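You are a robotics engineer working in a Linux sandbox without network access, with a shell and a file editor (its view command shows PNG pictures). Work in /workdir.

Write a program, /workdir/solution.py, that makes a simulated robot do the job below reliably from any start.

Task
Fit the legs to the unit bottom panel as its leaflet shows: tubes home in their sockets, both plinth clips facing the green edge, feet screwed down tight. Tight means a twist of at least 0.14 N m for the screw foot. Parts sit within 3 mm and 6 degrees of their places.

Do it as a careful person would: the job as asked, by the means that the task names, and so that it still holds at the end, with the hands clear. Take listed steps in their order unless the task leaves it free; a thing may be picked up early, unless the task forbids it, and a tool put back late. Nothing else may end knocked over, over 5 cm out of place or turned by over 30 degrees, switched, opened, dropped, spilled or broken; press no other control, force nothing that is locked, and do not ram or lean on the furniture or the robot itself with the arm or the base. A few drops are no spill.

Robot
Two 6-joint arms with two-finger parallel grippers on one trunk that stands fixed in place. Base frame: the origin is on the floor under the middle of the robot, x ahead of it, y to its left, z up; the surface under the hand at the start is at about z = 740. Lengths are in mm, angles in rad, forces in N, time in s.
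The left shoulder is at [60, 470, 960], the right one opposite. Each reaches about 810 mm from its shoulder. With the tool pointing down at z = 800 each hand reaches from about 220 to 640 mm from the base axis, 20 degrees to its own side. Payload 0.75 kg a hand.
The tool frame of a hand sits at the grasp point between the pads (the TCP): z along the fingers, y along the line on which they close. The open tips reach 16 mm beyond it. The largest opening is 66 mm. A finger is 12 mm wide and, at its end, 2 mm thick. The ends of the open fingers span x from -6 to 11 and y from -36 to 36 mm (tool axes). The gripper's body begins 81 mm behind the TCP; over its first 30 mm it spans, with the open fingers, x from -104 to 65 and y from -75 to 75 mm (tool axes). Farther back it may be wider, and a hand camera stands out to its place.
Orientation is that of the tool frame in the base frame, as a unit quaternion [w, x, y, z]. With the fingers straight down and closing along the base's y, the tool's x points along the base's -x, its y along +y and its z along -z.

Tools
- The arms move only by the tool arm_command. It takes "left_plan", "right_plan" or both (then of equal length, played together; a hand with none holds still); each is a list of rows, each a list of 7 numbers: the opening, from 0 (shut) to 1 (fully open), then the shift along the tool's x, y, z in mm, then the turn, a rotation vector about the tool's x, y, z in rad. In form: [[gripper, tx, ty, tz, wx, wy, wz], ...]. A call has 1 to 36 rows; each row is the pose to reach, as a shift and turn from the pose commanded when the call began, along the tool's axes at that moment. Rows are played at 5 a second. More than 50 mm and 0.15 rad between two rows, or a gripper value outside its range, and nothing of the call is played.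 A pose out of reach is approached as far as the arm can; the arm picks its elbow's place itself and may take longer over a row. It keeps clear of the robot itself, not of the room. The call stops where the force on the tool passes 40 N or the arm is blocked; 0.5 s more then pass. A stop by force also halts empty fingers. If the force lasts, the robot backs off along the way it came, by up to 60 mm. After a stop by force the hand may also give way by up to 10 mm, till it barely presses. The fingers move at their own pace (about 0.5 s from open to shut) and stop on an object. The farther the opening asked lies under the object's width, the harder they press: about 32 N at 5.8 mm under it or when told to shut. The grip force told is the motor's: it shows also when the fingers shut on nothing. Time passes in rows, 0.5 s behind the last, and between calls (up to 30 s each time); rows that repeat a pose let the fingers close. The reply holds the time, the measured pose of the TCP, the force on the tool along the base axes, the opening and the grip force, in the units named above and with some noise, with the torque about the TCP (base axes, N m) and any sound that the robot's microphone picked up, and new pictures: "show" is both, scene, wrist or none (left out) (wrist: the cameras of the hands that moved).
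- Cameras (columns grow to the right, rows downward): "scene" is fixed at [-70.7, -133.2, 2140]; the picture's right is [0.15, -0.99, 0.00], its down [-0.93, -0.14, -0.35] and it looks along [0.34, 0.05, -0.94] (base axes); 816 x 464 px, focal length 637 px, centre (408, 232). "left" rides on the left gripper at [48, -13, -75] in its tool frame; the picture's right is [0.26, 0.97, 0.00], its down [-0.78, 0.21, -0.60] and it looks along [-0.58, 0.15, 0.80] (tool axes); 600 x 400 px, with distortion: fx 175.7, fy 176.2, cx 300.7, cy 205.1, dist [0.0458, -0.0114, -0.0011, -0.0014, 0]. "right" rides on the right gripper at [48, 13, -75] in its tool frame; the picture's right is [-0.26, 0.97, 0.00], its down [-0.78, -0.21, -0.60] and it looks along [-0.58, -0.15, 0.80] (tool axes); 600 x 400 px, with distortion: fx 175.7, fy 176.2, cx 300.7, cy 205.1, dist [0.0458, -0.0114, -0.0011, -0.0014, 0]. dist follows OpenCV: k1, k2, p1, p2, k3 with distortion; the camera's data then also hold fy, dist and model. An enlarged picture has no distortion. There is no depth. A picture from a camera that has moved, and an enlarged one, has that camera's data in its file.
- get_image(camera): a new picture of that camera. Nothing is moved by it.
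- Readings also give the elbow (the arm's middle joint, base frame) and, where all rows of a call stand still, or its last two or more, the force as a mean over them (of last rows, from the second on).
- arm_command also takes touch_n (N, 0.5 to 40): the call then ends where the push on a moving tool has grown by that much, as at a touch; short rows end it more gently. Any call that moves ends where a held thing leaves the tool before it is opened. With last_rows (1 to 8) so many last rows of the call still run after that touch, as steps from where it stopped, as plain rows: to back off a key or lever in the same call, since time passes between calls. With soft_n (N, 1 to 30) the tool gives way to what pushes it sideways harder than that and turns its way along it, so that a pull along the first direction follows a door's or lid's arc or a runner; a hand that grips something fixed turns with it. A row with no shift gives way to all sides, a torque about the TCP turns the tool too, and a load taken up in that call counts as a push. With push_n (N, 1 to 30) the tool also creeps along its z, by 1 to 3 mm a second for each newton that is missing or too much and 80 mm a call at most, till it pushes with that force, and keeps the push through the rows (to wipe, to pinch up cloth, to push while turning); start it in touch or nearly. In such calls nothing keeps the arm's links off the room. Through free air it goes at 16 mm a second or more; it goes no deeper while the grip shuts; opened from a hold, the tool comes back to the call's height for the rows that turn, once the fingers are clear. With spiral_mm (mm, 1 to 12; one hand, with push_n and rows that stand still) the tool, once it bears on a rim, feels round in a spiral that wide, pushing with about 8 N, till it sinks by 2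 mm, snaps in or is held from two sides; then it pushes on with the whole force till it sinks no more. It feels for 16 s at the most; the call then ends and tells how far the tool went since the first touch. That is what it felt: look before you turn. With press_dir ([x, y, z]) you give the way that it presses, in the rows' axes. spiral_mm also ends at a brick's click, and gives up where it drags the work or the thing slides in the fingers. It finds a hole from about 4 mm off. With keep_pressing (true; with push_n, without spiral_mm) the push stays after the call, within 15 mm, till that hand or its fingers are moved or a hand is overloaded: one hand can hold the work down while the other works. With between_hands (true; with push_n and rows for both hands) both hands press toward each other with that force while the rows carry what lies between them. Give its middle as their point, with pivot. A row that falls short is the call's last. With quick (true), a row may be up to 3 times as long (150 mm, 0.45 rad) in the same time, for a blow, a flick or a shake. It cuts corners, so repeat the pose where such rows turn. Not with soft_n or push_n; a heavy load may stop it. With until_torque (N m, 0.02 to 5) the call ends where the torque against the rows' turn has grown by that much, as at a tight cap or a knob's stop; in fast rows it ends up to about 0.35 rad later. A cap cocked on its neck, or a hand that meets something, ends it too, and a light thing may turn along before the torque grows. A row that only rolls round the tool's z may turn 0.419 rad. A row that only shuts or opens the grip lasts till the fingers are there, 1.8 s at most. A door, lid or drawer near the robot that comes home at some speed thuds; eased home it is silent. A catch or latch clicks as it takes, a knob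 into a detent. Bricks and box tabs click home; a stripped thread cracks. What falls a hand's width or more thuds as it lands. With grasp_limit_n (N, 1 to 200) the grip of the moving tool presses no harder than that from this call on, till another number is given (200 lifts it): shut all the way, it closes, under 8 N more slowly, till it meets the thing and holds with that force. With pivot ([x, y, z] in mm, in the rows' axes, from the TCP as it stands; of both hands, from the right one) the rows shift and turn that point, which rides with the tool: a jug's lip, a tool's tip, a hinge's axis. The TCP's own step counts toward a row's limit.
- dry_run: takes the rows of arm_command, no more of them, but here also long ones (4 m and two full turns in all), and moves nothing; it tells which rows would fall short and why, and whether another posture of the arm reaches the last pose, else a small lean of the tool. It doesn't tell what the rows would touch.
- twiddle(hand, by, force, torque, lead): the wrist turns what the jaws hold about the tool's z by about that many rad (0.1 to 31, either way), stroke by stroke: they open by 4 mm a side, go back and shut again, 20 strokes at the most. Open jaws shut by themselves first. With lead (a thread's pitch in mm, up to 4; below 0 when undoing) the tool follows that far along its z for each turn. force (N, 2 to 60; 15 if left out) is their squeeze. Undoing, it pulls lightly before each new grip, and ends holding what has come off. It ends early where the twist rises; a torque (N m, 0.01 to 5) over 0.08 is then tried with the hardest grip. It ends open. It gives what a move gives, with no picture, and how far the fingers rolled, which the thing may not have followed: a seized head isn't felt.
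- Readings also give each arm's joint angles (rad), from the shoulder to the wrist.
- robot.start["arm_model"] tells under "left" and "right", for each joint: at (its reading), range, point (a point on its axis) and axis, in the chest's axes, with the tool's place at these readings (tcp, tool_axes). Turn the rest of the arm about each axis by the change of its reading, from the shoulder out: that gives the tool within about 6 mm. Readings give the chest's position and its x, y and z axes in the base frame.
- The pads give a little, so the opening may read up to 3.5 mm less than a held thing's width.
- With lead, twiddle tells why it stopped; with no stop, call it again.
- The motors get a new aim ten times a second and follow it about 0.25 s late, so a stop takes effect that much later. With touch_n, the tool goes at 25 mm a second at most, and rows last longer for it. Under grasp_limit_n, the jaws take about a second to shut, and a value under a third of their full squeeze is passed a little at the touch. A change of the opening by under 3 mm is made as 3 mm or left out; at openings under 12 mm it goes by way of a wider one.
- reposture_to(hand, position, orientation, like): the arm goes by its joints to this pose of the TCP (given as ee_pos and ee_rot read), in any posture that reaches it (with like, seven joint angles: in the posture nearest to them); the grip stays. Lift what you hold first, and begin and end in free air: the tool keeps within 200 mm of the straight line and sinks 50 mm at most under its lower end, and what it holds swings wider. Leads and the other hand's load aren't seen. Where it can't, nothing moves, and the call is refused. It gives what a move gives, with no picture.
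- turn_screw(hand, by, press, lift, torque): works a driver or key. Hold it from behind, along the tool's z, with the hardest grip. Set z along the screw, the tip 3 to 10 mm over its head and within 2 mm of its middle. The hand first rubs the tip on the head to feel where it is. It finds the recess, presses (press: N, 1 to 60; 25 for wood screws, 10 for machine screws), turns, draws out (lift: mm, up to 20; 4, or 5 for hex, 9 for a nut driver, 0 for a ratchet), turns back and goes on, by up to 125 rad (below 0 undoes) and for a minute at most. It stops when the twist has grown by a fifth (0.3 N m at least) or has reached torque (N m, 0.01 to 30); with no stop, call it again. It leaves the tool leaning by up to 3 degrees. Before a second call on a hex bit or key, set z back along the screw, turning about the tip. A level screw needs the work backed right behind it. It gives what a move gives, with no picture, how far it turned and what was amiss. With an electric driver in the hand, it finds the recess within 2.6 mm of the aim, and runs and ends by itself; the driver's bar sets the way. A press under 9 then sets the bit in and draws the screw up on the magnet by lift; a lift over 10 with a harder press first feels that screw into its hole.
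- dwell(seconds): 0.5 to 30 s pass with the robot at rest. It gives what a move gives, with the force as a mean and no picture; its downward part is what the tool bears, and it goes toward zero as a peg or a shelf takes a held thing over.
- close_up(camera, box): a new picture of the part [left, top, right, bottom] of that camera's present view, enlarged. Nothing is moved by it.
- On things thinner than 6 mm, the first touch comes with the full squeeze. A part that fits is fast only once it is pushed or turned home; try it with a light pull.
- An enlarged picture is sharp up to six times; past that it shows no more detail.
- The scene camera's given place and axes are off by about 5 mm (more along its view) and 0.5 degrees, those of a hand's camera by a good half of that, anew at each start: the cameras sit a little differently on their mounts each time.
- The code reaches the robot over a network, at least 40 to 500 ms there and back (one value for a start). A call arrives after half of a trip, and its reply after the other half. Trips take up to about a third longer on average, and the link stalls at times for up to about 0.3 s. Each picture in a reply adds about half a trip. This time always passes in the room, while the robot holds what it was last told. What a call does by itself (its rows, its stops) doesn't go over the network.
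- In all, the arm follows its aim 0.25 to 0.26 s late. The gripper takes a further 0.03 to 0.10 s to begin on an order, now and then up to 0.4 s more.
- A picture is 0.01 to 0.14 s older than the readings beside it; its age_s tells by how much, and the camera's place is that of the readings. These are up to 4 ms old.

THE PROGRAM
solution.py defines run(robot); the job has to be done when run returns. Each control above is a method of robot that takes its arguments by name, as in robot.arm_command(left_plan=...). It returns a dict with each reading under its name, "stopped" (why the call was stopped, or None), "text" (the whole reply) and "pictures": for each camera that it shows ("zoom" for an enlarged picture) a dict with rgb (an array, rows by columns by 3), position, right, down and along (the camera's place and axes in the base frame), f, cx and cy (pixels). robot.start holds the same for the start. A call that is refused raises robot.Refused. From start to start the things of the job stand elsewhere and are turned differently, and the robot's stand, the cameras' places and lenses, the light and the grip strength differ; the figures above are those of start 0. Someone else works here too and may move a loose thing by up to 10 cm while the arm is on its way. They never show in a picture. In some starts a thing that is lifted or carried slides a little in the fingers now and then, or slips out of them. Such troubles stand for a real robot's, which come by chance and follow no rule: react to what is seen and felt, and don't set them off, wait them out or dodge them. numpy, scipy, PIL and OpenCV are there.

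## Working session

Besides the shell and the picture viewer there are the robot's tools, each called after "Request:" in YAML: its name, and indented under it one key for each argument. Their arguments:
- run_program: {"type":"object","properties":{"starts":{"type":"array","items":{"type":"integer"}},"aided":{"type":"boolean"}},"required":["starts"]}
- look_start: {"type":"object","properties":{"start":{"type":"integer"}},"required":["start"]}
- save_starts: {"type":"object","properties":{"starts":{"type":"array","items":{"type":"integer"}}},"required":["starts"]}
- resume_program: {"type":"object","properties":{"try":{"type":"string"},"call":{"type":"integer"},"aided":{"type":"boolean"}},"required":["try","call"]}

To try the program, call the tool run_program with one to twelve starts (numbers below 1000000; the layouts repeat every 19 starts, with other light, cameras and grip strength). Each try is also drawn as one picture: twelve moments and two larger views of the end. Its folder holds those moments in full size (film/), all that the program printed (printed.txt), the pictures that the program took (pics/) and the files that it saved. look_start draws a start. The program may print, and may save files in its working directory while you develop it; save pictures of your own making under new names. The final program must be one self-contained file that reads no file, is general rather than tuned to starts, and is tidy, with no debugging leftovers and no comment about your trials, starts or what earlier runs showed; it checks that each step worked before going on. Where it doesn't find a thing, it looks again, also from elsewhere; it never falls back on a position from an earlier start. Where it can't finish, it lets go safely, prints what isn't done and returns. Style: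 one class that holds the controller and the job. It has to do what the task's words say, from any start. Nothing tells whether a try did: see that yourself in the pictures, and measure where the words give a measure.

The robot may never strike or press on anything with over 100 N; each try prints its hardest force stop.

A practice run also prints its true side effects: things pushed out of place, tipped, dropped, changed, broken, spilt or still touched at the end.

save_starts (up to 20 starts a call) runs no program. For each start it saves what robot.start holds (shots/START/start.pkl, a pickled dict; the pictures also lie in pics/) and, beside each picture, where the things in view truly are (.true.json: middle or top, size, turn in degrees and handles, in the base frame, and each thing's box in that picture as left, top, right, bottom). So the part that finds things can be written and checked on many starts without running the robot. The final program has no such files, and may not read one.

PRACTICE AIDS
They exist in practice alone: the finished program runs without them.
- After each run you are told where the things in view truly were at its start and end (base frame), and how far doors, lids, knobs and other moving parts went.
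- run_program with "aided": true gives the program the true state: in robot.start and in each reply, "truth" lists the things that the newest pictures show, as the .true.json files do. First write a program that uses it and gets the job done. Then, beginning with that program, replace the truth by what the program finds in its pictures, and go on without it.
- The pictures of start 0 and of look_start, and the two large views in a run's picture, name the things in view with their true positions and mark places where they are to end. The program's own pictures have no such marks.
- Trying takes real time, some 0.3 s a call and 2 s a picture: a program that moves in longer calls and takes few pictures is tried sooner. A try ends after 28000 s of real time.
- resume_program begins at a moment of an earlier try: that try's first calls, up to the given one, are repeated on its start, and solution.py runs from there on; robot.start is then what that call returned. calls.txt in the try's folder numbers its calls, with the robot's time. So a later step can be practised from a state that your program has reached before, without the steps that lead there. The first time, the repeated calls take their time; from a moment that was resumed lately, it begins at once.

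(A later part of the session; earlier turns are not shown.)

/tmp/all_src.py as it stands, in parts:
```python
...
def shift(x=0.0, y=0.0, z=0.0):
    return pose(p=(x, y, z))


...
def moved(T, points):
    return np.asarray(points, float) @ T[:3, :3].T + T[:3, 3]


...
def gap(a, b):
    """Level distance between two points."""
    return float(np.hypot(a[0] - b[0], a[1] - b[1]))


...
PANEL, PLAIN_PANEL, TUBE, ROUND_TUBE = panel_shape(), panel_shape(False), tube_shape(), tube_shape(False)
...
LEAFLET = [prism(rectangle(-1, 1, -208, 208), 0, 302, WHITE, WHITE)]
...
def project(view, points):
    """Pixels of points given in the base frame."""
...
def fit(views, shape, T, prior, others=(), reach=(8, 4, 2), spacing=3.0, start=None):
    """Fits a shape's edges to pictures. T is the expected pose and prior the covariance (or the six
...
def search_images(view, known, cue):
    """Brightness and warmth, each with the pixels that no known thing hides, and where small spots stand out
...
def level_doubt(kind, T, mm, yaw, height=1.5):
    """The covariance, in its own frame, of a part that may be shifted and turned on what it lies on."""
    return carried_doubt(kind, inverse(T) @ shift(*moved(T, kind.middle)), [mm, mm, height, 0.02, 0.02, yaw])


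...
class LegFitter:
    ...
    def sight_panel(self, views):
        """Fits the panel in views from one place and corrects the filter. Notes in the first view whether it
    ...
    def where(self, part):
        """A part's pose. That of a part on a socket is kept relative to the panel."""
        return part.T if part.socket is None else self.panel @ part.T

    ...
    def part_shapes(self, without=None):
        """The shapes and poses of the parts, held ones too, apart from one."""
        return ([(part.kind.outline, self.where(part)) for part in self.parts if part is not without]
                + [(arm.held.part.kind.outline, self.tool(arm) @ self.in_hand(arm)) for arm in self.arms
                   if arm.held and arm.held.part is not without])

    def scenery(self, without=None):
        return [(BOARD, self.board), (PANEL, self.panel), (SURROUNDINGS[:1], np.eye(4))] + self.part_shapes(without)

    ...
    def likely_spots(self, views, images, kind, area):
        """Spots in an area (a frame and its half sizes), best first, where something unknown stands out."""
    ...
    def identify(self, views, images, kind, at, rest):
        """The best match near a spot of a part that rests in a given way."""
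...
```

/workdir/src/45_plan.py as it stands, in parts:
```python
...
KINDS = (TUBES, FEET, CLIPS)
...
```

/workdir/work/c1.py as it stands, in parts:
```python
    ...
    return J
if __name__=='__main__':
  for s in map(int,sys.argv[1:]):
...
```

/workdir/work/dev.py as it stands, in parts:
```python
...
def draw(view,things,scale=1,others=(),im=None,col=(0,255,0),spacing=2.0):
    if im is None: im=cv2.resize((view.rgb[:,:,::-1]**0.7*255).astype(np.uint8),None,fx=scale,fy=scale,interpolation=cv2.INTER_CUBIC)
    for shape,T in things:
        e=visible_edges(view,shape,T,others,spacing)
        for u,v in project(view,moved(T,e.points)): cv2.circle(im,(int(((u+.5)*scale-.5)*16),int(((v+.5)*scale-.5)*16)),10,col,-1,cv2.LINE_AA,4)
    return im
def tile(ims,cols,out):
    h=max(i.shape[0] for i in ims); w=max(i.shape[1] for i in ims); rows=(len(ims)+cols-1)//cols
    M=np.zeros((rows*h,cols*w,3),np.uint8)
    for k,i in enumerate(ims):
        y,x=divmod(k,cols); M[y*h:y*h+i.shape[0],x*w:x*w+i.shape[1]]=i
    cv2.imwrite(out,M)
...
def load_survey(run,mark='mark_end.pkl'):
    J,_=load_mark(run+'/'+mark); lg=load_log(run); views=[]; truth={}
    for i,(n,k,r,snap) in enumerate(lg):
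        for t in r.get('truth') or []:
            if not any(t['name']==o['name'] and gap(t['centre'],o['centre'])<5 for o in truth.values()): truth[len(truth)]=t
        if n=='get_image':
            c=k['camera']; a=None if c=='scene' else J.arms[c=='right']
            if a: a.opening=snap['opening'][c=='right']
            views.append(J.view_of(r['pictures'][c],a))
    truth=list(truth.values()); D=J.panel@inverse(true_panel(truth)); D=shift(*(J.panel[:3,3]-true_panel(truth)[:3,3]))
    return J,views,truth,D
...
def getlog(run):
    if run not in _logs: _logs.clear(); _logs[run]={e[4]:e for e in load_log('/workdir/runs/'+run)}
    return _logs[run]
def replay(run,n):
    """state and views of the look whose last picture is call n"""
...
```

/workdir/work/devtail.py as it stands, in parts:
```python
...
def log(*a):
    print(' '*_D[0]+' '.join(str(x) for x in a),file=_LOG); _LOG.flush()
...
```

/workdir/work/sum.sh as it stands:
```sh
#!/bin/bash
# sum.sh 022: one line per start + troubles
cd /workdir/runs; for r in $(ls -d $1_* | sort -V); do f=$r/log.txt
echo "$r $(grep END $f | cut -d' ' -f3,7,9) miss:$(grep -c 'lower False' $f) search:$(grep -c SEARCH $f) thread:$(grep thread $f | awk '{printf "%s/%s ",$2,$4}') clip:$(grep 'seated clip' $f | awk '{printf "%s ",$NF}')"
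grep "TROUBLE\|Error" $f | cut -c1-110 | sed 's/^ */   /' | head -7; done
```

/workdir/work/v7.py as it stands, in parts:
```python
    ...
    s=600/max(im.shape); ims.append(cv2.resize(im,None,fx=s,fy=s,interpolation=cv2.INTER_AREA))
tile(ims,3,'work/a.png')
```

Request:
run_program:
  starts: [2,3,4,5,6,8,9,10,11,12,15,16]
  aided: true

```text
start 2: the program ran to its end; ended at 855 s after 451 calls; force stops 0; side effects: none; picture: runs/022_start2/film.png
truly, at the start (base frame, mm): unit bottom panel middle [423.0, 142.0, 773.0], turned -90.0 degrees; leg tube middle [357.0, 519.0, 797.0], turned -168.0 degrees; leg tube middle [402.0, 366.0, 797.0], turned -90.0 degrees; leg tube middle [540.0, 460.0, 797.0], turned -37.0 degrees; leg tube middle [487.0, 367.0, 797.0], turned -90.0 degrees; plinth clip middle [519.0, 537.0, 765.0], turned 42.0 degrees; plinth clip middle [324.0, 451.0, 765.0], turned -171.0 degrees; screw foot middle [389.0, -269.0, 771.0], turned 9.0 degrees; screw foot middle [309.0, -129.0, 772.0], turned -63.0 degrees; screw foot middle [507.0, -175.0, 771.0], turned 112.0 degrees; screw foot middle [310.0, -257.0, 771.0], turned 103.0 degrees; unit legs kit board middle [414.0, 142.0, 758.0], turned -90.0 degrees; unit legs leaflet middle [702.0, 185.0, 873.0], turned -96.0 degrees
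truly, at the end (base frame, mm): unit bottom panel middle [424.0, 142.0, 773.0], turned -90.0 degrees; leg tube middle [349.0, 246.0, 823.0], turned 147.0 degrees; leg tube middle [499.0, 247.0, 823.0], turned -91.0 degrees; leg tube middle [499.0, 37.0, 823.0], turned -33.0 degrees; leg tube middle [349.0, 37.0, 823.0], turned -90.0 degrees; plinth clip middle [339.0, 37.0, 813.0], turned -90.0 degrees; plinth clip middle [339.0, 246.0, 813.0], turned -88.0 degrees; screw foot middle [499.0, 37.0, 867.0], turned -40.0 degrees; screw foot middle [499.0, 247.0, 867.0], turned -64.0 degrees; screw foot middle [531.0, -242.0, 768.0], turned 127.0 degrees; screw foot middle [349.0, 246.0, 867.0], turned -5.0 degrees; unit legs kit board middle [414.0, 141.0, 758.0], turned -90.0 degrees; unit legs leaflet middle [702.0, 185.0, 873.0], turned -96.0 degrees
truly, parts that move: brown mailer right back ear turns from 90 (shut) to 0 (open) degrees: 0 at the start, 0 to 0 on the way, 0 at the end; brown mailer right lid wing turns from 90 (shut) to 0 (open) degrees: 0 at the start, 0 to 0 on the way, 0 at the end
^^^^^^^
  File "solution.py", line 1879, in _t5
    if _T[0]>_T[1]: raise RuntimeError('too many troubles')
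                    ^^^^^^^^^^^^^^^^^^^^^^^^^^^^^^^^^^^^^^^
RuntimeError: too many troubles

start 3: the program ran to its end; ended at 854 s after 521 calls; force stops 0; side effects: none; picture: runs/022_start3/film.png
truly, at the start (base frame, mm): unit bottom panel middle [430.0, -5.0, 773.0], turned -91.0 degrees; leg tube middle [293.0, 369.0, 797.0], turned 106.0 degrees; leg tube middle [413.0, 220.0, 797.0], turned -91.0 degrees; leg tube middle [356.0, 291.0, 797.0], turned -138.0 degrees; plinth clip middle [371.0, 391.0, 765.0], turned 99.0 degrees; plinth clip middle [287.0, 197.0, 765.0], turned 74.0 degrees; screw foot middle [320.0, -401.0, 771.0], turned -82.0 degrees; screw foot middle [533.0, -232.0, 771.0], turned -110.0 degrees; screw foot middle [392.0, -362.0, 772.0], turned 100.0 degrees; screw foot middle [528.0, -362.0, 771.0], turned -113.0 degrees; unit legs kit board middle [421.0, -5.0, 758.0], turned -91.0 degrees; unit legs leaflet middle [699.0, 7.0, 873.0], turned -90.0 degrees
truly, at the end (base frame, mm): unit bottom panel middle [430.0, -6.0, 773.0], turned -91.0 degrees; leg tube middle [357.0, 100.0, 823.0], turned 86.0 degrees; leg tube middle [505.0, -111.0, 823.0], turned -93.0 degrees; leg tube middle [355.0, -110.0, 823.0], turned 26.0 degrees; leg tube middle [507.0, 98.0, 823.0], turned -93.0 degrees; plinth clip middle [345.0, -109.0, 813.0], turned -92.0 degrees; plinth clip middle [347.0, 100.0, 813.0], turned -91.0 degrees; screw foot middle [357.0, 100.0, 867.0], turned -115.0 degrees; screw foot middle [505.0, -111.0, 867.0], turned -83.0 degrees; screw foot middle [355.0, -110.0, 867.0], turned 111.0 degrees; screw foot middle [507.0, 99.0, 867.0], turned -161.0 degrees; brown mailer right inner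 wall middle [403.0, 709.0, 741.0], turned to 0.0 degrees (shut 90.0, open 0.0); brown mailer right wall top middle [403.0, 742.0, 741.0], turned to 0.0 degrees (shut 90.0, open 0.0); wax tin middle [530.0, 635.0, 749.0], turned -90.0 degrees; brown mailer right front ear middle [317.0, 785.0, 741.0], turned to -0.0 degrees (shut 90.0, open 0.0); brown mailer right outer wall middle [403.0, 776.0, 741.0], turned to -0.0 degrees (shut 90.0, open 0.0)
truly, parts that move: brown mailer right inner wall turns from 90 (shut) to 0 (open) degrees: 0 at the start, 0 to 0 on the way, 0 at the end; brown mailer right wall top turns from 90 (shut) to 0 (open) degrees: 0 at the start, 0 to 0 on the way, 0 at the end; brown mailer right front ear turns from 90 (shut) to 0 (open) degrees: -0 at the start, -0 to -0 on the way, -0 at the end; brown mailer right outer wall turns from 90 (shut) to 0 (open) degrees: -0 at the start, -0 to -0 on the way, -0 at the end; brown mailer right back ear turns from 90 (shut) to 0 (open) degrees: 0 at the start, 0 to 0 on the way, 0 at the end

start 4: the program ran to its end; ended at 886 s after 587 calls; force stops 0; side effects: none; picture: runs/022_start4/film.png
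truly, at the start (base frame, mm): unit bottom panel middle [380.0, 24.0, 773.0], turned 87.0 degrees; leg tube middle [437.0, 220.0, 797.0], turned 93.0 degrees; leg tube middle [511.0, 246.0, 797.0], turned -120.0 degrees; leg tube middle [522.0, 362.0, 797.0], turned 76.0 degrees; leg tube middle [249.0, 375.0, 797.0], turned 128.0 degrees; plinth clip middle [428.0, 429.0, 765.0], turned 141.0 degrees; plinth clip middle [295.0, 305.0, 765.0], turned -74.0 degrees; screw foot middle [316.0, -173.0, 773.0], turned -91.0 degrees; screw foot middle [301.0, -315.0, 771.0], turned -108.0 degrees; screw foot middle [500.0, -254.0, 771.0], turned -115.0 degrees; screw foot middle [390.0, -306.0, 772.0], turned -177.0 degrees; unit legs kit board middle [380.0, 51.0, 758.0], turned -91.0 degrees
truly, at the end (base frame, mm): unit bottom panel middle [380.0, 24.0, 773.0], turned 87.0 degrees; leg tube middle [460.0, 125.0, 823.0], turned 84.0 degrees; leg tube middle [299.0, -76.0, 823.0], turned -97.0 degrees; leg tube middle [448.0, -84.0, 823.0], turned 84.0 degrees; leg tube middle [310.0, 133.0, 823.0], turned 83.0 degrees; plinth clip middle [458.0, -86.0, 813.0], turned 84.0 degrees; plinth clip middle [469.0, 124.0, 813.0], turned 86.0 degrees; screw foot middle [299.0, -76.0, 867.0], turned -98.0 degrees; screw foot middle [448.0, -84.0, 867.0], turned 22.0 degrees; screw foot middle [460.0, 125.0, 867.0], turned -152.0 degrees; screw foot middle [310.0, 133.0, 867.0], turned -32.0 degrees; wax tin middle [480.0, 685.0, 749.0], turned -90.0 degrees; brown mailer right inner wall middle [353.0, 759.0, 741.0], turned to 0.0 degrees (shut 90.0, open 0.0); brown mailer right wall top middle [353.0, 792.0, 741.0], turned to 0.0 degrees (shut 90.0, open 0.0); brown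 mailer right front ear middle [267.0, 835.0, 741.0], turned to -0.0 degrees (shut 90.0, open 0.0); brown mailer right outer wall middle [353.0, 826.0, 741.0], turned to -0.0 degrees (shut 90.0, open 0.0)
truly, parts that move: brown mailer right inner wall turns from 90 (shut) to 0 (open) degrees: 0 at the start, 0 to 0 on the way, 0 at the end; brown mailer right wall top turns from 90 (shut) to 0 (open) degrees: 0 at the start, 0 to 0 on the way, 0 at the end; brown mailer right outer wall turns from 90 (shut) to 0 (open) degrees: -0 at the start, -0 to -0 on the way, -0 at the end; brown mailer right front ear turns from 90 (shut) to 0 (open) degrees: -0 at the start, -0 to -0 on the way, -0 at the end; brown mailer right back ear turns from 90 (shut) to 0 (open) degrees: 0 at the start, 0 to 0 on the way, 0 at the end

start 5: the program ran to its end; ended at 839 s after 462 calls; force stops 0; side effects: none; picture: runs/022_start5/film.png
truly, at the start (base frame, mm): unit bottom panel middle [354.0, 45.0, 773.0], turned -90.0 degrees; leg tube middle [228.0, 424.0, 797.0], turned -163.0 degrees; leg tube middle [586.0, 299.0, 757.0], turned -93.0 degrees; leg tube middle [291.0, 419.0, 797.0], turned 118.0 degrees; leg tube middle [420.0, 270.0, 797.0], turned -90.0 degrees; plinth clip middle [260.0, 313.0, 765.0], turned 8.0 degrees; plinth clip middle [399.0, 417.0, 765.0], turned -16.0 degrees; screw foot middle [482.0, -214.0, 771.0], turned -166.0 degrees; screw foot middle [250.0, -315.0, 772.0], turned -95.0 degrees; screw foot middle [285.0, -179.0, 773.0], turned 58.0 degrees; screw foot middle [399.0, -362.0, 771.0], turned -61.0 degrees; unit legs kit board middle [345.0, 45.0, 758.0], turned -90.0 degrees; unit legs leaflet middle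 [641.0, 58.0, 873.0], turned -88.0 degrees
truly, at the end (base frame, mm): unit bottom panel middle [354.0, 45.0, 773.0], turned -90.0 degrees; leg tube middle [430.0, 150.0, 823.0], turned 147.0 degrees; leg tube middle [280.0, 150.0, 823.0], turned 27.0 degrees; leg tube middle [280.0, -60.0, 823.0], turned 150.0 degrees; leg tube middle [430.0, -60.0, 823.0], turned -33.0 degrees; plinth clip middle [270.0, 150.0, 813.0], turned -91.0 degrees; plinth clip middle [269.0, -60.0, 813.0], turned -91.0 degrees; screw foot middle [451.0, -160.0, 771.0], turned -136.0 degrees; screw foot middle [280.0, 150.0, 867.0], turned 142.0 degrees; screw foot middle [430.0, -60.0, 867.0], turned 100.0 degrees; screw foot middle [430.0, 150.0, 867.0], turned -109.0 degrees; unit legs kit board middle [345.0, 45.0, 758.0], turned -90.0 degrees; unit legs leaflet middle [641.0, 58.0, 873.0], turned -88.0 degrees; wax tin middle [430.0, 685.0, 749.0], turned -90.0 degrees; brown mailer right inner wall middle [303.0, 759.0, 741.0], turned to 0.0 degrees (shut 90.0, open 0.0); yellow carton middle [465.0, 765.0, 749.0], turned -84.0 degrees
truly, parts that move: brown mailer right inner wall turns from 90 (shut) to 0 (open) degrees: 0 at the start, 0 to 0 on the way, 0 at the end; brown mailer right wall top turns from 90 (shut) to 0 (open) degrees: 0 at the start, 0 to 0 on the way, 0 at the end; brown mailer right outer wall turns from 90 (shut) to 0 (open) degrees: -0 at the start, -0 to -0 on the way, -0 at the end; brown mailer right back ear turns from 90 (shut) to 0 (open) degrees: 0 at the start, 0 to 0 on the way, 0 at the end; brown mailer right front ear turns from 90 (shut) to 0 (open) degrees: -0 at the start, -0 to -0 on the way, -0 at the end
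^^^^^^^
  File "solution.py", line 1879, in _t5
    if _T[0]>_T[1]: raise RuntimeError('too many troubles')
                    ^^^^^^^^^^^^^^^^^^^^^^^^^^^^^^^^^^^^^^^
RuntimeError: too many troubles

start 6: the program ran to its end; ended at 1026 s after 639 calls; force stops 0; side effects: none; picture: runs/022_start6/film.png
truly, at the start (base frame, mm): unit bottom panel middle [498.0, 26.0, 773.0], turned -90.0 degrees; leg tube middle [562.0, 250.0, 797.0], turned -117.0 degrees; leg tube middle [616.0, 332.0, 797.0], turned 82.0 degrees; leg tube middle [440.0, 407.0, 797.0], turned 162.0 degrees; leg tube middle [343.0, 404.0, 797.0], turned -102.0 degrees; plinth clip middle [354.0, 336.0, 765.0], turned -149.0 degrees; plinth clip middle [384.0, 246.0, 765.0], turned -90.0 degrees; screw foot middle [594.0, -269.0, 771.0], turned 121.0 degrees; screw foot middle [443.0, -378.0, 771.0], turned 5.0 degrees; screw foot middle [593.0, -183.0, 771.0], turned 90.0 degrees; screw foot middle [355.0, -345.0, 771.0], turned -12.0 degrees; unit legs kit board middle [489.0, 26.0, 758.0], turned -90.0 degrees
truly, at the end (base frame, mm): unit bottom panel middle [498.0, 26.0, 773.0], turned -90.0 degrees; leg tube middle [424.0, -78.0, 823.0], turned 147.0 degrees; leg tube middle [574.0, 132.0, 823.0], turned 90.0 degrees; leg tube middle [574.0, -79.0, 823.0], turned 147.0 degrees; leg tube middle [424.0, 132.0, 823.0], turned -93.0 degrees; plinth clip middle [414.0, 132.0, 813.0], turned -90.0 degrees; plinth clip middle [414.0, -79.0, 813.0], turned -88.0 degrees; screw foot middle [574.0, -79.0, 867.0], turned 164.0 degrees; screw foot middle [424.0, 132.0, 867.0], turned -26.0 degrees; screw foot middle [424.0, -78.0, 867.0], turned 87.0 degrees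; screw foot middle [574.0, 132.0, 867.0], turned -72.0 degrees; brown mailer right inner wall middle [453.0, 759.0, 741.0], turned to 0.0 degrees (shut 90.0, open 0.0); wax tin middle [580.0, 685.0, 749.0], turned -90.0 degrees
truly, parts that move: brown mailer right inner wall turns from 90 (shut) to 0 (open) degrees: 0 at the start, 0 to 0 on the way, 0 at the end; brown mailer right wall top turns from 90 (shut) to 0 (open) degrees: 0 at the start, 0 to 0 on the way, 0 at the end; brown mailer right front ear turns from 90 (shut) to 0 (open) degrees: -0 at the start, -0 to -0 on the way, -0 at the end; brown mailer right back ear turns from 90 (shut) to 0 (open) degrees: 0 at the start, 0 to 0 on the way, 0 at the end; brown mailer right outer wall turns from 90 (shut) to 0 (open) degrees: -0 at the start, -0 to -0 on the way, -0 at the end

start 8: the program ran to its end; ended at 964 s after 536 calls; force stops 0; side effects: none; picture: runs/022_start8/film.png
truly, at the start (base frame, mm): unit bottom panel middle [440.0, 6.0, 773.0], turned -89.0 degrees; leg tube middle [326.0, 392.0, 797.0], turned 166.0 degrees; leg tube middle [561.0, 375.0, 797.0], turned -64.0 degrees; leg tube middle [653.0, 325.0, 757.0], turned -83.0 degrees; leg tube middle [466.0, 376.0, 797.0], turned -15.0 degrees; plinth clip middle [306.0, 304.0, 765.0], turned 58.0 degrees; plinth clip middle [340.0, 215.0, 765.0], turned -68.0 degrees; screw foot middle [549.0, -225.0, 771.0], turned -173.0 degrees; screw foot middle [436.0, -372.0, 771.0], turned 50.0 degrees; screw foot middle [534.0, -341.0, 771.0], turned 165.0 degrees; screw foot middle [299.0, -330.0, 771.0], turned 74.0 degrees; unit legs kit board middle [430.0, 6.0, 758.0], turned -89.0 degrees;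 unit legs leaflet middle [733.0, -45.0, 873.0], turned -86.0 degrees
truly, at the end (base frame, mm): unit bottom panel middle [428.0, 14.0, 773.0], turned -86.0 degrees; leg tube middle [346.0, 113.0, 823.0], turned 151.0 degrees; leg tube middle [362.0, -96.0, 823.0], turned -29.0 degrees; leg tube middle [512.0, -85.0, 823.0], turned 31.0 degrees; leg tube middle [496.0, 125.0, 823.0], turned 32.0 degrees; plinth clip middle [352.0, -97.0, 813.0], turned -84.0 degrees; plinth clip middle [337.0, 112.0, 813.0], turned -83.0 degrees; screw foot middle [512.0, -85.0, 867.0], turned -125.0 degrees; screw foot middle [496.0, 125.0, 867.0], turned 23.0 degrees; screw foot middle [346.0, 113.0, 867.0], turned -88.0 degrees; screw foot middle [362.0, -96.0, 867.0], turned 76.0 degrees; wax tin middle [530.0, 635.0, 749.0], turned -90.0 degrees; brown mailer right front ear middle [317.0, 785.0, 741.0], turned to -0.0 degrees (shut 90.0, open 0.0); brown mailer right outer wall middle [403.0, 776.0, 741.0], turned to -0.0 degrees (shut 90.0, open 0.0); yellow carton middle [565.0, 715.0, 749.0], turned -84.0 degrees; brown mailer right back ear middle [489.0, 785.0, 741.0], turned to 0.0 degrees (shut 90.0, open 0.0)
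truly, parts that move: brown mailer right inner wall turns from 90 (shut) to 0 (open) degrees: 0 at the start, 0 to 0 on the way, 0 at the end; brown mailer right wall top turns from 90 (shut) to 0 (open) degrees: 0 at the start, 0 to 0 on the way, 0 at the end; brown mailer right front ear turns from 90 (shut) to 0 (open) degrees: -0 at the start, -0 to -0 on the way, -0 at the end; brown mailer right outer wall turns from 90 (shut) to 0 (open) degrees: -0 at the start, -0 to -0 on the way, -0 at the end; brown mailer right back ear turns from 90 (shut) to 0 (open) degrees: 0 at the start, 0 to 0 on the way, 0 at the end; brown mailer right lid wing turns from 90 (shut) to 0 (open) degrees: 0 at the start, 0 to 0 on the way, 0 at the end

start 9: the program ran to its end; ended at 976 s after 579 calls; force stops 0; side effects: none; picture: runs/022_start9/film.png
truly, at the start (base frame, mm): unit bottom panel middle [490.0, 17.0, 773.0], turned -89.0 degrees; leg tube middle [363.0, 339.0, 797.0], turned -173.0 degrees; leg tube middle [587.0, 382.0, 797.0], turned -108.0 degrees; leg tube middle [451.0, 404.0, 797.0], turned -35.0 degrees; leg tube middle [699.0, 275.0, 757.0], turned -81.0 degrees; plinth clip middle [375.0, 425.0, 765.0], turned -10.0 degrees; plinth clip middle [342.0, 225.0, 765.0], turned 19.0 degrees; screw foot middle [378.0, -269.0, 771.0], turned 77.0 degrees; screw foot middle [610.0, -352.0, 771.0], turned 154.0 degrees; screw foot middle [489.0, -368.0, 771.0], turned 90.0 degrees; screw foot middle [572.0, -262.0, 772.0], turned -117.0 degrees; unit legs kit board middle [481.0, 17.0, 758.0], turned -89.0 degrees
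truly, at the end (base frame, mm): unit bottom panel middle [490.0, 17.0, 773.0], turned -89.0 degrees; leg tube middle [414.0, 121.0, 823.0], turned -153.0 degrees; leg tube middle [417.0, -89.0, 823.0], turned 149.0 degrees; leg tube middle [564.0, 123.0, 823.0], turned -31.0 degrees; leg tube middle [567.0, -87.0, 823.0], turned -151.0 degrees; plinth clip middle [407.0, -90.0, 813.0], turned -87.0 degrees; plinth clip middle [404.0, 120.0, 813.0], turned -86.0 degrees; screw foot middle [564.0, 123.0, 867.0], turned 16.0 degrees; screw foot middle [567.0, -87.0, 867.0], turned -131.0 degrees; screw foot middle [414.0, 121.0, 867.0], turned 58.0 degrees; screw foot middle [417.0, -89.0, 867.0], turned -102.0 degrees; brown mailer right inner wall middle [453.0, 759.0, 741.0], turned to 0.0 degrees (shut 90.0, open 0.0); brown mailer right wall top middle [453.0, 792.0, 741.0], turned to 0.0 degrees (shut 90.0, open 0.0); wax tin middle [580.0, 685.0, 749.0], turned -90.0 degrees
truly, parts that move: brown mailer right inner wall turns from 90 (shut) to 0 (open) degrees: 0 at the start, 0 to 0 on the way, 0 at the end; brown mailer right wall top turns from 90 (shut) to 0 (open) degrees: 0 at the start, 0 to 0 on the way, 0 at the end; brown mailer right front ear turns from 90 (shut) to 0 (open) degrees: -0 at the start, -0 to -0 on the way, -0 at the end; brown mailer right outer wall turns from 90 (shut) to 0 (open) degrees: -0 at the start, -0 to -0 on the way, -0 at the end

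start 10: the program ran to its end; ended at 1182 s after 556 calls; force stops 0; side effects: none; picture: runs/022_start10/film.png
truly, at the start (base frame, mm): unit bottom panel middle [496.0, -43.0, 773.0], turned -91.0 degrees; leg tube middle [389.0, 252.0, 797.0], turned 13.0 degrees; leg tube middle [349.0, 166.0, 797.0], turned -85.0 degrees; leg tube middle [520.0, 334.0, 797.0], turned -35.0 degrees; leg tube middle [450.0, 357.0, 797.0], turned -89.0 degrees; plinth clip middle [382.0, 368.0, 765.0], turned -33.0 degrees; plinth clip middle [600.0, 317.0, 765.0], turned 160.0 degrees; screw foot middle [352.0, -403.0, 771.0], turned 179.0 degrees; screw foot middle [350.0, -270.0, 771.0], turned -108.0 degrees; screw foot middle [453.0, -437.0, 771.0], turned -161.0 degrees; screw foot middle [606.0, -358.0, 771.0], turned 63.0 degrees; unit legs kit board middle [487.0, -43.0, 758.0], turned -91.0 degrees; unit legs leaflet middle [775.0, -131.0, 873.0], turned -86.0 degrees
truly, at the end (base frame, mm): unit bottom panel middle [496.0, -43.0, 773.0], turned -91.0 degrees; leg tube middle [569.0, -150.0, 823.0], turned -154.0 degrees; leg tube middle [574.0, 60.0, 823.0], turned -34.0 degrees; leg tube middle [419.0, -146.0, 823.0], turned -95.0 degrees; plinth clip middle [409.0, -146.0, 813.0], turned -90.0 degrees; plinth clip middle [415.0, 64.0, 813.0], turned -88.0 degrees; screw foot middle [419.0, -146.0, 867.0], turned 173.0 degrees; screw foot middle [569.0, -150.0, 867.0], turned -53.0 degrees; screw foot middle [574.0, 60.0, 867.0], turned 150.0 degrees; screw foot middle [424.0, 64.0, 867.0], turned 148.0 degrees; brown mailer right inner wall middle [453.0, 659.0, 741.0], turned to 0.0 degrees (shut 90.0, open 0.0); brown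 mailer right front ear middle [367.0, 735.0, 741.0], turned to -0.0 degrees (shut 90.0, open 0.0); brown mailer right outer wall middle [453.0, 726.0, 741.0], turned to -0.0 degrees (shut 90.0, open 0.0); wax tin middle [580.0, 585.0, 749.0], turned -90.0 degrees; brown mailer right back ear middle [539.0, 735.0, 741.0], turned to 0.0 degrees (shut 90.0, open 0.0); brown mailer front wall middle [366.0, 845.0, 741.0], turned to 0.0 degrees (shut 90.0, open 0.0)
truly, parts that move: brown mailer right inner wall turns from 90 (shut) to 0 (open) degrees: 0 at the start, 0 to 0 on the way, 0 at the end; brown mailer right front ear turns from 90 (shut) to 0 (open) degrees: -0 at the start, -0 to -0 on the way, -0 at the end; brown mailer right wall top turns from 90 (shut) to 0 (open) degrees: 0 at the start, 0 to 0 on the way, 0 at the end; brown mailer right outer wall turns from 90 (shut) to 0 (open) degrees: -0 at the start, -0 to -0 on the way, -0 at the end; brown mailer front wall turns from 90 (shut) to 0 (open) degrees: 0 at the start, 0 to 0 on the way, 0 at the end; brown mailer right back ear turns from 90 (shut) to 0 (open) degrees: 0 at the start, 0 to 0 on the way, 0 at the end

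start 11: the program ran to its end; ended at 658 s after 320 calls; force stops 0; side effects: none; picture: runs/022_start11/film.png
truly, at the start (base frame, mm): unit bottom panel middle [499.0, -36.0, 773.0], turned -91.0 degrees; leg tube middle [535.0, 326.0, 797.0], turned 102.0 degrees; leg tube middle [641.0, 289.0, 797.0], turned 65.0 degrees; leg tube middle [358.0, 365.0, 797.0], turned -64.0 degrees; leg tube middle [427.0, 372.0, 797.0], turned -116.0 degrees; plinth clip middle [365.0, 292.0, 765.0], turned -178.0 degrees; plinth clip middle [376.0, 175.0, 765.0], turned 22.0 degrees; screw foot middle [369.0, -277.0, 771.0], turned 68.0 degrees; screw foot middle [355.0, -362.0, 771.0], turned 58.0 degrees; screw foot middle [572.0, -247.0, 772.0], turned 8.0 degrees; screw foot middle [589.0, -410.0, 771.0], turned -120.0 degrees; unit legs kit board middle [490.0, -36.0, 758.0], turned -91.0 degrees
truly, at the end (base frame, mm): unit bottom panel middle [499.0, -36.0, 773.0], turned -91.0 degrees; leg tube middle [573.0, -142.0, 823.0], turned 89.0 degrees; leg tube middle [426.0, 70.0, 823.0], turned 89.0 degrees; leg tube middle [576.0, 68.0, 823.0], turned -31.0 degrees; leg tube middle [424.0, -140.0, 823.0], turned -91.0 degrees; plinth clip middle [302.0, -130.0, 765.0], turned -82.0 degrees; plinth clip middle [414.0, -140.0, 813.0], turned -91.0 degrees; screw foot middle [369.0, -277.0, 771.0], turned 68.0 degrees; screw foot middle [355.0, -362.0, 771.0], turned 58.0 degrees; screw foot middle [572.0, -247.0, 772.0], turned 8.0 degrees; screw foot middle [589.0, -410.0, 771.0], turned -120.0 degrees; unit legs kit board middle [490.0, -36.0, 758.0], turned -91.0 degrees; unit legs leaflet middle [788.0, 6.0, 873.0], turned -86.0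 degrees; brown mailer right inner wall middle [453.0, 659.0, 741.0], turned to 0.0 degrees (shut 90.0, open 0.0); brown mailer right wall top middle [453.0, 692.0, 741.0], turned to 0.0 degrees (shut 90.0, open 0.0); brown mailer right outer wall middle [453.0, 726.0, 741.0], turned to -0.0 degrees (shut 90.0, open 0.0)
truly, parts that move: brown mailer right inner wall turns from 90 (shut) to 0 (open) degrees: 0 at the start, 0 to 0 on the way, 0 at the end; brown mailer right front ear turns from 90 (shut) to 0 (open) degrees: -0 at the start, -0 to -0 on the way, -0 at the end; brown mailer right wall top turns from 90 (shut) to 0 (open) degrees: 0 at the start, 0 to 0 on the way, 0 at the end; brown mailer right outer wall turns from 90 (shut) to 0 (open) degrees: -0 at the start, -0 to -0 on the way, -0 at the end; brown mailer right back ear turns from 90 (shut) to 0 (open) degrees: 0 at the start, 0 to 0 on the way, 0 at the end
^^^^^^^
  File "solution.py", line 1879, in _t5
    if _T[0]>_T[1]: raise RuntimeError('too many troubles')
                    ^^^^^^^^^^^^^^^^^^^^^^^^^^^^^^^^^^^^^^^
RuntimeError: too many troubles

start 12: the program ran to its end; ended at 1016 s after 575 calls; force stops 0; side effects: none; picture: runs/022_start12/film.png
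truly, at the start (base frame, mm): unit bottom panel middle [404.0, -55.0, 773.0], turned -90.0 degrees; leg tube middle [531.0, 291.0, 797.0], turned 161.0 degrees; leg tube middle [286.0, 151.0, 797.0], turned 50.0 degrees; leg tube middle [616.0, 233.0, 757.0], turned -72.0 degrees; leg tube middle [301.0, 236.0, 797.0], turned -36.0 degrees; plinth clip middle [263.0, 340.0, 765.0], turned 123.0 degrees; plinth clip middle [451.0, 350.0, 765.0], turned -101.0 degrees; screw foot middle [335.0, -280.0, 773.0], turned -90.0 degrees; screw foot middle [349.0, -411.0, 772.0], turned 159.0 degrees; screw foot middle [435.0, -280.0, 773.0], turned -90.0 degrees; screw foot middle [534.0, -345.0, 771.0], turned 163.0 degrees; unit legs kit board middle [395.0, -55.0, 758.0], turned -90.0 degrees; unit legs leaflet middle [696.0, -2.0, 873.0], turned -87.0 degrees
truly, at the end (base frame, mm): unit bottom panel middle [404.0, -55.0, 773.0], turned -90.0 degrees; leg tube middle [480.0, -160.0, 823.0], turned 147.0 degrees; leg tube middle [385.0, -205.0, 784.0], turned -48.0 degrees; leg tube middle [330.0, 50.0, 823.0], turned 27.0 degrees; leg tube middle [480.0, 50.0, 823.0], turned -93.0 degrees; plinth clip middle [320.0, 50.0, 813.0], turned -90.0 degrees; plinth clip middle [295.0, -220.0, 777.0], turned 7.0 degrees; screw foot middle [419.0, -161.0, 792.0], turned 118.0 degrees; screw foot middle [330.0, 50.0, 867.0], turned -53.0 degrees; screw foot middle [480.0, -160.0, 867.0], turned -93.0 degrees; screw foot middle [480.0, 50.0, 867.0], turned 130.0 degrees; unit legs kit board middle [395.0, -55.0, 758.0], turned -90.0 degrees; brown mailer right inner wall middle [353.0, 659.0, 741.0], turned to 0.0 degrees (shut 90.0, open 0.0); unit legs leaflet middle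 [702.0, -4.0, 873.0], turned -88.0 degrees; brown mailer right wall top middle [353.0, 692.0, 741.0], turned to 0.0 degrees (shut 90.0, open 0.0); wax tin middle [480.0, 585.0, 749.0], turned -90.0 degrees
truly, parts that move: brown mailer right inner wall turns from 90 (shut) to 0 (open) degrees: 0 at the start, 0 to 0 on the way, 0 at the end; brown mailer right wall top turns from 90 (shut) to 0 (open) degrees: 0 at the start, 0 to 0 on the way, 0 at the end; brown mailer right front ear turns from 90 (shut) to 0 (open) degrees: -0 at the start, -0 to -0 on the way, -0 at the end; brown mailer right outer wall turns from 90 (shut) to 0 (open) degrees: -0 at the start, -0 to -0 on the way, -0 at the end; brown mailer right back ear turns from 90 (shut) to 0 (open) degrees: 0 at the start, 0 to 0 on the way, 0 at the end
^^^^^^^
  File "solution.py", line 1879, in _t5
    if _T[0]>_T[1]: raise RuntimeError('too many troubles')
                    ^^^^^^^^^^^^^^^^^^^^^^^^^^^^^^^^^^^^^^^
RuntimeError: too many troubles

start 15: the program ran to its end; ended at 1151 s after 607 calls; force stops 0; side effects: none; picture: runs/022_start15/film.png
truly, at the start (base frame, mm): unit bottom panel middle [483.0, 99.0, 773.0], turned -89.0 degrees; leg tube middle [555.0, 470.0, 797.0], turned 82.0 degrees; leg tube middle [599.0, 285.0, 797.0], turned -176.0 degrees; leg tube middle [475.0, 469.0, 797.0], turned 127.0 degrees; leg tube middle [546.0, 325.0, 797.0], turned -89.0 degrees; plinth clip middle [363.0, 495.0, 765.0], turned 115.0 degrees; plinth clip middle [347.0, 354.0, 765.0], turned -113.0 degrees; screw foot middle [347.0, -232.0, 771.0], turned -13.0 degrees; screw foot middle [472.0, -291.0, 771.0], turned 155.0 degrees; screw foot middle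 [568.0, -97.0, 771.0], turned 81.0 degrees; screw foot middle [559.0, -216.0, 773.0], turned -5.0 degrees; unit legs kit board middle [474.0, 99.0, 758.0], turned -89.0 degrees
truly, at the end (base frame, mm): unit bottom panel middle [483.0, 99.0, 773.0], turned -89.0 degrees; leg tube middle [558.0, 205.0, 823.0], turned 87.0 degrees; leg tube middle [408.0, 203.0, 823.0], turned 147.0 degrees; leg tube middle [560.0, -5.0, 823.0], turned 150.0 degrees; leg tube middle [410.0, -7.0, 823.0], turned -151.0 degrees; plinth clip middle [400.0, -7.0, 813.0], turned -91.0 degrees; plinth clip middle [398.0, 203.0, 813.0], turned -89.0 degrees; screw foot middle [558.0, 205.0, 867.0], turned -91.0 degrees; screw foot middle [408.0, 203.0, 867.0], turned 99.0 degrees; screw foot middle [560.0, -5.0, 867.0], turned 110.0 degrees; screw foot middle [410.0, -7.0, 867.0], turned 20.0 degrees
truly, parts that move: brown mailer right inner wall turns from 90 (shut) to 0 (open) degrees: 0 at the start, 0 to 0 on the way, 0 at the end; brown mailer right wall top turns from 90 (shut) to 0 (open) degrees: 0 at the start, 0 to 0 on the way, 0 at the end; brown mailer right outer wall turns from 90 (shut) to 0 (open) degrees: -0 at the start, -0 to -0 on the way, -0 at the end; brown mailer right front ear turns from 90 (shut) to 0 (open) degrees: -0 at the start, -0 to -0 on the way, -0 at the end

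start 16: the program ran to its end; ended at 1082 s after 553 calls; force stops 0; side effects: none; picture: runs/022_start16/film.png
truly, at the start (base frame, mm): unit bottom panel middle [492.0, 84.0, 773.0], turned -91.0 degrees; leg tube middle [409.0, 369.0, 797.0], turned 123.0 degrees; leg tube middle [475.0, 309.0, 797.0], turned -91.0 degrees; leg tube middle [362.0, 459.0, 797.0], turned -115.0 degrees; leg tube middle [435.0, 435.0, 797.0], turned 148.0 degrees; plinth clip middle [549.0, 477.0, 765.0], turned 62.0 degrees; plinth clip middle [380.0, 306.0, 765.0], turned -91.0 degrees; screw foot middle [420.0, -140.0, 773.0], turned -91.0 degrees; screw foot middle [346.0, -159.0, 771.0], turned 55.0 degrees; screw foot middle [595.0, -232.0, 771.0], turned -146.0 degrees; screw foot middle [349.0, -301.0, 771.0], turned -72.0 degrees; unit legs kit board middle [483.0, 84.0, 758.0], turned -91.0 degrees
truly, at the end (base frame, mm): unit bottom panel middle [493.0, 85.0, 773.0], turned -91.0 degrees; leg tube middle [417.0, -19.0, 823.0], turned 27.0 degrees; leg tube middle [567.0, -21.0, 823.0], turned -94.0 degrees; leg tube middle [420.0, 191.0, 823.0], turned -154.0 degrees; leg tube middle [570.0, 189.0, 823.0], turned -152.0 degrees; plinth clip middle [407.0, -19.0, 813.0], turned -91.0 degrees; plinth clip middle [410.0, 191.0, 813.0], turned -90.0 degrees; screw foot middle [417.0, -19.0, 867.0], turned -137.0 degrees; screw foot middle [570.0, 189.0, 867.0], turned 53.0 degrees; screw foot middle [567.0, -21.0, 867.0], turned -90.0 degrees; screw foot middle [420.0, 191.0, 867.0], turned -121.0 degrees; brown mailer right inner wall middle [453.0, 759.0, 741.0], turned to 0.0 degrees (shut 90.0, open 0.0); brown mailer right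 wall top middle [453.0, 792.0, 741.0], turned to 0.0 degrees (shut 90.0, open 0.0); wax tin middle [580.0, 685.0, 749.0], turned -90.0 degrees
truly, parts that move: brown mailer right inner wall turns from 90 (shut) to 0 (open) degrees: 0 at the start, 0 to 0 on the way, 0 at the end; brown mailer right wall top turns from 90 (shut) to 0 (open) degrees: 0 at the start, 0 to 0 on the way, 0 at the end; brown mailer right front ear turns from 90 (shut) to 0 (open) degrees: -0 at the start, -0 to -0 on the way, -0 at the end; brown mailer right outer wall turns from 90 (shut) to 0 (open) degrees: -0 at the start, -0 to -0 on the way, -0 at the end; brown mailer right back ear turns from 90 (shut) to 0 (open) degrees: 0 at the start, 0 to 0 on the way, 0 at the end
```

```bash
cd /workdir; work/sum.sh 022
```

```text
022_start2 451 854.4 84 miss:1 search:1 thread:-1.0/-0.0 0.0/0.1 -1.0/0.0  clip:0.3 0.1 
   TROUBLE #425 the fingers missed a foot
   TROUBLE #441 no foot is within reach
   TROUBLE #443 no foot is within reach
   TROUBLE #445 no foot is within reach
   TROUBLE #447 no foot is within reach
   TROUBLE #449 no foot is within reach
   TROUBLE #451 no foot is within reach
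022_start3 521 854.1 68 miss:1 search:0 thread:0.0/0.7 0.0/0.8 0.0/0.3 -1.0/-0.4  clip:-2.6 0.9 
022_start4 587 885.6 59 miss:7 search:0 thread:0.0/-0.1 0.0/3.3 0.0/1.3 0.0/-0.3  clip:-2.6 -1.1 
   TROUBLE #105 the tube does not go on
022_start5 462 838.5 83 miss:0 search:1 thread:-1.0/0.6 -1.0/4.1 0.0/0.5  clip:-0.8 0.1 
   TROUBLE #179 the fingers missed a foot
   TROUBLE #451 no foot is within reach
   TROUBLE #454 no foot is within reach
   TROUBLE #456 no foot is within reach
   TROUBLE #458 no foot is within reach
   TROUBLE #460 no foot is within reach
   TROUBLE #462 no foot is within reach
022_start6 639 1026.0 84 miss:3 search:1 thread:-1.0/-0.1 0.0/2.9 0.0/-0.6 0.0/-0.3  clip:-0.0 0.2 
   TROUBLE #184 the fingers missed a clip
   TROUBLE #190 a clip is not where it was
022_start8 536 964.3 76 miss:0 search:0 thread:0.0/0.1 0.0/-0.3 1.0/0.3 0.0/-0.6  clip:-0.6 -0.1 
   TROUBLE #281 the panel is not where it was
022_start9 579 975.9 92 miss:0 search:0 thread:0.0/0.1 -1.0/0.3 -1.0/-0.0 1.0/0.4  clip:-0.4 3.3 
022_start10 556 1181.9 107 miss:0 search:1 thread:-1.0/-0.4 0.0/-1.0 -1.0/-0.1 0.0/0.3  clip:0.4 0.9 
   TROUBLE #24 something has been moved
022_start11 320 656.7 105 miss:8 search:1 thread: clip:-0.1 
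   TROUBLE #104 the tube does not go on
   TROUBLE #241 the clip does not show in the fingers
   TROUBLE #255 a clip is not where it was
   TROUBLE #313 no clip is within reach
   TROUBLE #316 no clip is within reach
   TROUBLE #318 no clip is within reach
   TROUBLE #320 no clip is within reach
022_start12 575 1016.3 171 miss:0 search:2 thread:1.0/-0.4 0.0/4.9 1.0/0.2  clip:1.9 0.0 
   TROUBLE #515 a foot is not where it was
   TROUBLE #553 no foot is within reach
   TROUBLE #567 no foot is within reach
   TROUBLE #569 no foot is within reach
   TROUBLE #571 no foot is within reach
   TROUBLE #573 no foot is within reach
   TROUBLE #575 no foot is within reach
022_start15 607 1151.0 81 miss:0 search:1 thread:0.0/2.1 0.0/4.3 0.0/-0.2 -1.0/0.0  clip:-1.8 -0.2 
   TROUBLE #134 the fingers missed a clip
   TROUBLE #141 a clip is not where it was
022_start16 553 1082.2 63 miss:0 search:0 thread:-1.0/0.2 -1.0/0.3 0.0/-0.4 1.0/-0.2  clip:0.4 -0.6 
```

```bash
cd /workdir; cat > work/ctx.sh <<'E'
#!/bin/bash
# ctx.sh run pattern before after
grep -v "MARK\|panel True" /workdir/runs/$1/log.txt | sed 's/array(//g; s/  */ /g; s/; the commanded.*//' | grep -m1 -B$3 -A$4 -- "$2" | cut -c1-135
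E
chmod +x work/ctx.sh; work/ctx.sh 022_start2 "TROUBLE #425" 12 9; echo; work/ctx.sh 022_start5 "TROUBLE #179" 9 8
```

```text
 opening 0 49.9 32.7
 #413 STOPPED stopped in row 3 (left hand): the torque grew by the amount asked
 #413 stroke 2 False F [-6.6 9.3 -3.3] M [-20. -19. 16.] t 767.6
 opening 66.0 65.9 0.1
 refit foot 0.54 0.77/289 [-0.9 1.2 0. 2.7 0. -0. ] err[ 0.4 0.6 -0. ] tilt 2/0
thread -1.0 left 0.0
BRING foot 1
 plan ('right', 'lean 20 w 52', 'cost 3.7', [ 508.8, -175.3, 768.8]), '->', 1, None)
 refit foot 0.75 0.86/305 [ 3.4 1.6 1.8 -0.5 0.4 -0. ] err[ 1.9 0.4 -0.3] tilt 0/0
 settle [ 2.2 -3. 0.1 0.4] -> 1 [ 0.6 -0.1 -0.6 0.9]
 opening 0 0.0 22.8
 opening 66.0 65.9 0.2
TROUBLE #425 the fingers missed a foot
RECOVER
 other foot 0.20 0.28/137 [ 0.8 0.1 -0.2 0. 0.2 -0. ] err[-22.2 68.2 2.7] tilt 0/61
BRING foot 1
 LOOK_ON foot 1
 refit foot 0.13 0.18/318 [-1.4 -1.8 2.4 0.3 -0.2 -0. ] err[-149.6 -1.3 7. ] tilt 0/0
 SEARCH [0, 1, 0]
 found foot 0.38 [ 538.5 -232.6 769.8] up -1.0
 plan None
TROUBLE #441 no foot is within reach

 seated clip True [-0.3 0.5 0.6] yaw 0.1
BRING foot 2
 plan ('right', 'lean 50 w 52', 'cost 12.6', [ 488.7, -210.2, 769.3]), '->', 2, None)
 #176 panel False 0.87 0.90/291 [ 0.1 0.4 0.6 -0.2 -1.6 0.1]
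 refit foot 0.67 0.79/357 [-2.9 2.6 2.5 2.7 1.3 0. ] err[0.3 0.9 0.7] tilt 2/0
 other foot 0.89 0.89/103 [ 0.2 -1.2 1.8 1.4 0.9 -0. ] err[ 1.2 -2.5 0.7] tilt 1/0
 settle [-0.4 0.9 0.2 0.4] -> 0 [-0.4 0.9 0.2 0.4]
 opening 0 0.0 21.5
 opening 66.0 66.0 0.0
TROUBLE #179 the fingers missed a foot
RECOVER
 other foot 0.07 0.11/136 [13.9 2.7 1.1 -0.1 0.4 0. ] err[ 31.3 -54.1 0.7] tilt 2/180
BRING foot 2
 LOOK_ON foot 2
 refit foot 0.16 0.24/287 [ -0.4 -0.6 -10.5 -0.2 -0.2 -0. ] err[-22. 311.9 103. ] tilt 0/180
 SEARCH [0, 1, 0]
 other foot 0.96 0.98/134 [ 0.9 1. -0.8 0.2 -0.1 -0. ] err[ 3.9 -1.1 -0.6] tilt 0/5
 other foot 0.98 0.98/123 [ 0.4 1.4 0.3 -0.2 -0. 0. ] err[ 1.4 -0.6 1. ] tilt 0/0
```

```bash
cd /workdir && python3 - <<'E'
exec(open('/workdir/work/dev.py').read())
for run,a,b in (('022_start2',420,427),('022_start5',175,181),('022_start6',180,185),('022_start15',130,135)):
    lg=getlog(run); print(run)
    for n in range(a,b+1):
        e=lg[n]; r=e[2]
        if e[0]=='arm_command':
            h='right' if 'right_plan' in e[1] else 'left'
            extra=[l for l in r['text'].split('\n') if not any(l.startswith(k) for k in ('left_','right_','time','chest','truth'))]
            print(' ',n,len(e[1][h+'_plan']),r['time_s'],r[h+'_force'],r[h+'_opening'],' '.join(extra)[:150])
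E
```

```text
022_start2
  422 7 783.6 [-5.8, -3.2, 2.7] 66.0 right joints allow a turn about the tool's z of: [2.094, -3.84]
  423 1 784.6 [-3.1, -1.6, 0.9] 66.0 right joints allow a turn about the tool's z of: [2.094, -3.84]
  424 1 786.0 [-5.0, -3.9, 0.9] 0.0 right joints allow a turn about the tool's z of: [2.094, -3.84]
  425 1 787.4 [-4.3, -2.4, 1.1] 65.9 right joints allow a turn about the tool's z of: [2.094, -3.84]
  426 13 790.8 [0.1, 0.5, -3.3] 65.9 right joints allow a turn about the tool's z of: [2.269, -3.84]
  427 9 793.5 [-7.5, -10.1, -1.9] 65.9 right joints allow a turn about the tool's z of: [2.793, -3.142]
022_start5
  177 7 345.1 [-5.1, -1.2, 3.5] 66.0 right joints allow a turn about the tool's z of: [5.236, -0.873]
  178 1 346.9 [-6.2, -1.7, 1.3] 0.0 right joints allow a turn about the tool's z of: [5.236, -0.873]
  179 1 348.3 [-6.0, -1.8, 1.1] 66.0 right joints allow a turn about the tool's z of: [5.236, -0.873]
  180 13 351.8 [-1.0, -0.3, -3.8] 66.0 right joints allow a turn about the tool's z of: [4.887, -1.047]
  181 14 355.4 [2.3, 2.0, -1.6] 66.0 right joints allow a turn about the tool's z of: [2.793, -3.316]
022_start6
  181 1 269.5 [-0.9, 0.6, 0.7] 66.0 left joints allow a turn about the tool's z of: [2.793, -3.142]
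  182 7 271.5 [1.8, -0.1, 2.0] 66.0 left joints allow a turn about the tool's z of: [2.967, -3.142]
  183 1 272.8 [2.3, -0.7, 1.8] 0.0 left joints allow a turn about the tool's z of: [2.967, -3.142]
  184 1 274.0 [0.3, 1.3, 0.6] 65.7 left joints allow a turn about the tool's z of: [2.967, -3.142]
  185 15 277.6 [-0.5, 0.9, -2.9] 65.7 left joints allow a turn about the tool's z of: [2.793, -3.142]
022_start15
  131 1 238.2 [2.1, 0.5, 1.1] 65.8 left joints allow a turn about the tool's z of: [2.967, -2.967]
  132 8 240.6 [1.4, 0.6, 2.3] 65.8 left joints allow a turn about the tool's z of: [2.967, -2.967]
  133 1 242.0 [0.6, 0.0, 2.6] 0.0 left joints allow a turn about the tool's z of: [2.967, -2.967]
  134 1 243.3 [3.4, 0.7, 0.6] 66.0 left joints allow a turn about the tool's z of: [2.967, -2.967]
  135 15 247.1 [-0.3, 0.2, -3.4] 66.0 left joints allow a turn about the tool's z of: [3.142, -2.967]
```

```bash
cd /workdir && cat > work/s1.py <<'E'
# s1.py run first last kind x y : identification scores near a spot, from the get_image views between two calls
exec(open('/workdir/work/dev.py').read())
def gather(run,a,b):
    lg=getlog(run); ns=[n for n in range(a,b+1) if lg[n][0]=='get_image' and lg[n][1]['camera']!='scene']
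    J,_,vs=replay(run,ns[-1]); views=[]
    for n in ns:
        K,arm,v=replay(run,n); K.sight_panel(v); views.append(v[0])
    return J,views
if __name__=='__main__':
    run,a,b,name,x,y=sys.argv[1:]; kind={k.name:k for k in KINDS}[name]; at=np.array([float(x),float(y),749])
    J,views=gather(run,int(a),int(b)); J.parts=[p for p in J.parts if gap(J.where(p)[:3,3],at)>45]
    known=[(PANEL[1:],J.panel),(LEAFLET,J.leaflet)]+J.part_shapes(); images=[search_images(v,known,kind.cue) for v in views]
    print([np.round(s[:2]).tolist() for s in J.likely_spots(views,images,kind,(shift(470),(290,620)))[:6]]); ims=[]
    for rest in kind.rests:
        m=J.identify(views,images,kind,at,rest); f=fit(m.views,kind.outline,m.T,level_doubt(kind,m.T,4.0,0.15),J.scenery(),(4,2))
        print('up %.1f score %.2f'%(rest.T[2,2],m.score+rest.rarity),moved(m.T,kind.middle),'share %.2f %.2f'%(f.share,f.presence))
        for v in m.views[:4]:
            im=draw(v,[(kind.outline,f.T)],4,J.scenery(),spacing=4); u,w=(project(v,at+[0,0,20])*4).astype(int); im=cv2.copyMakeBorder(im,150,150,150,150,0); ims.append(im[w:w+240,u:u+300][:,:])
    tile(ims,4,'work/a.png')
E
python3 work/s1.py 022_start2 426 441 foot 531 -242
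```

```text
[[526.0, -224.0], [438.0, -64.0], [262.0, 0.0], [342.0, -72.0], [270.0, 192.0], [262.0, -48.0]]
up 1.0 score 0.14 [ 527. -222.  771.] share 0.50 0.52
up -1.0 score 0.42 [ 539. -230.  771.] share 0.44 0.44
up 0.0 score 0.45 [ 523.  -222.   775.1] share 0.43 0.45
up 0.5 score 0.40 [ 543.   -230.    768.41] share 0.53 0.54
```

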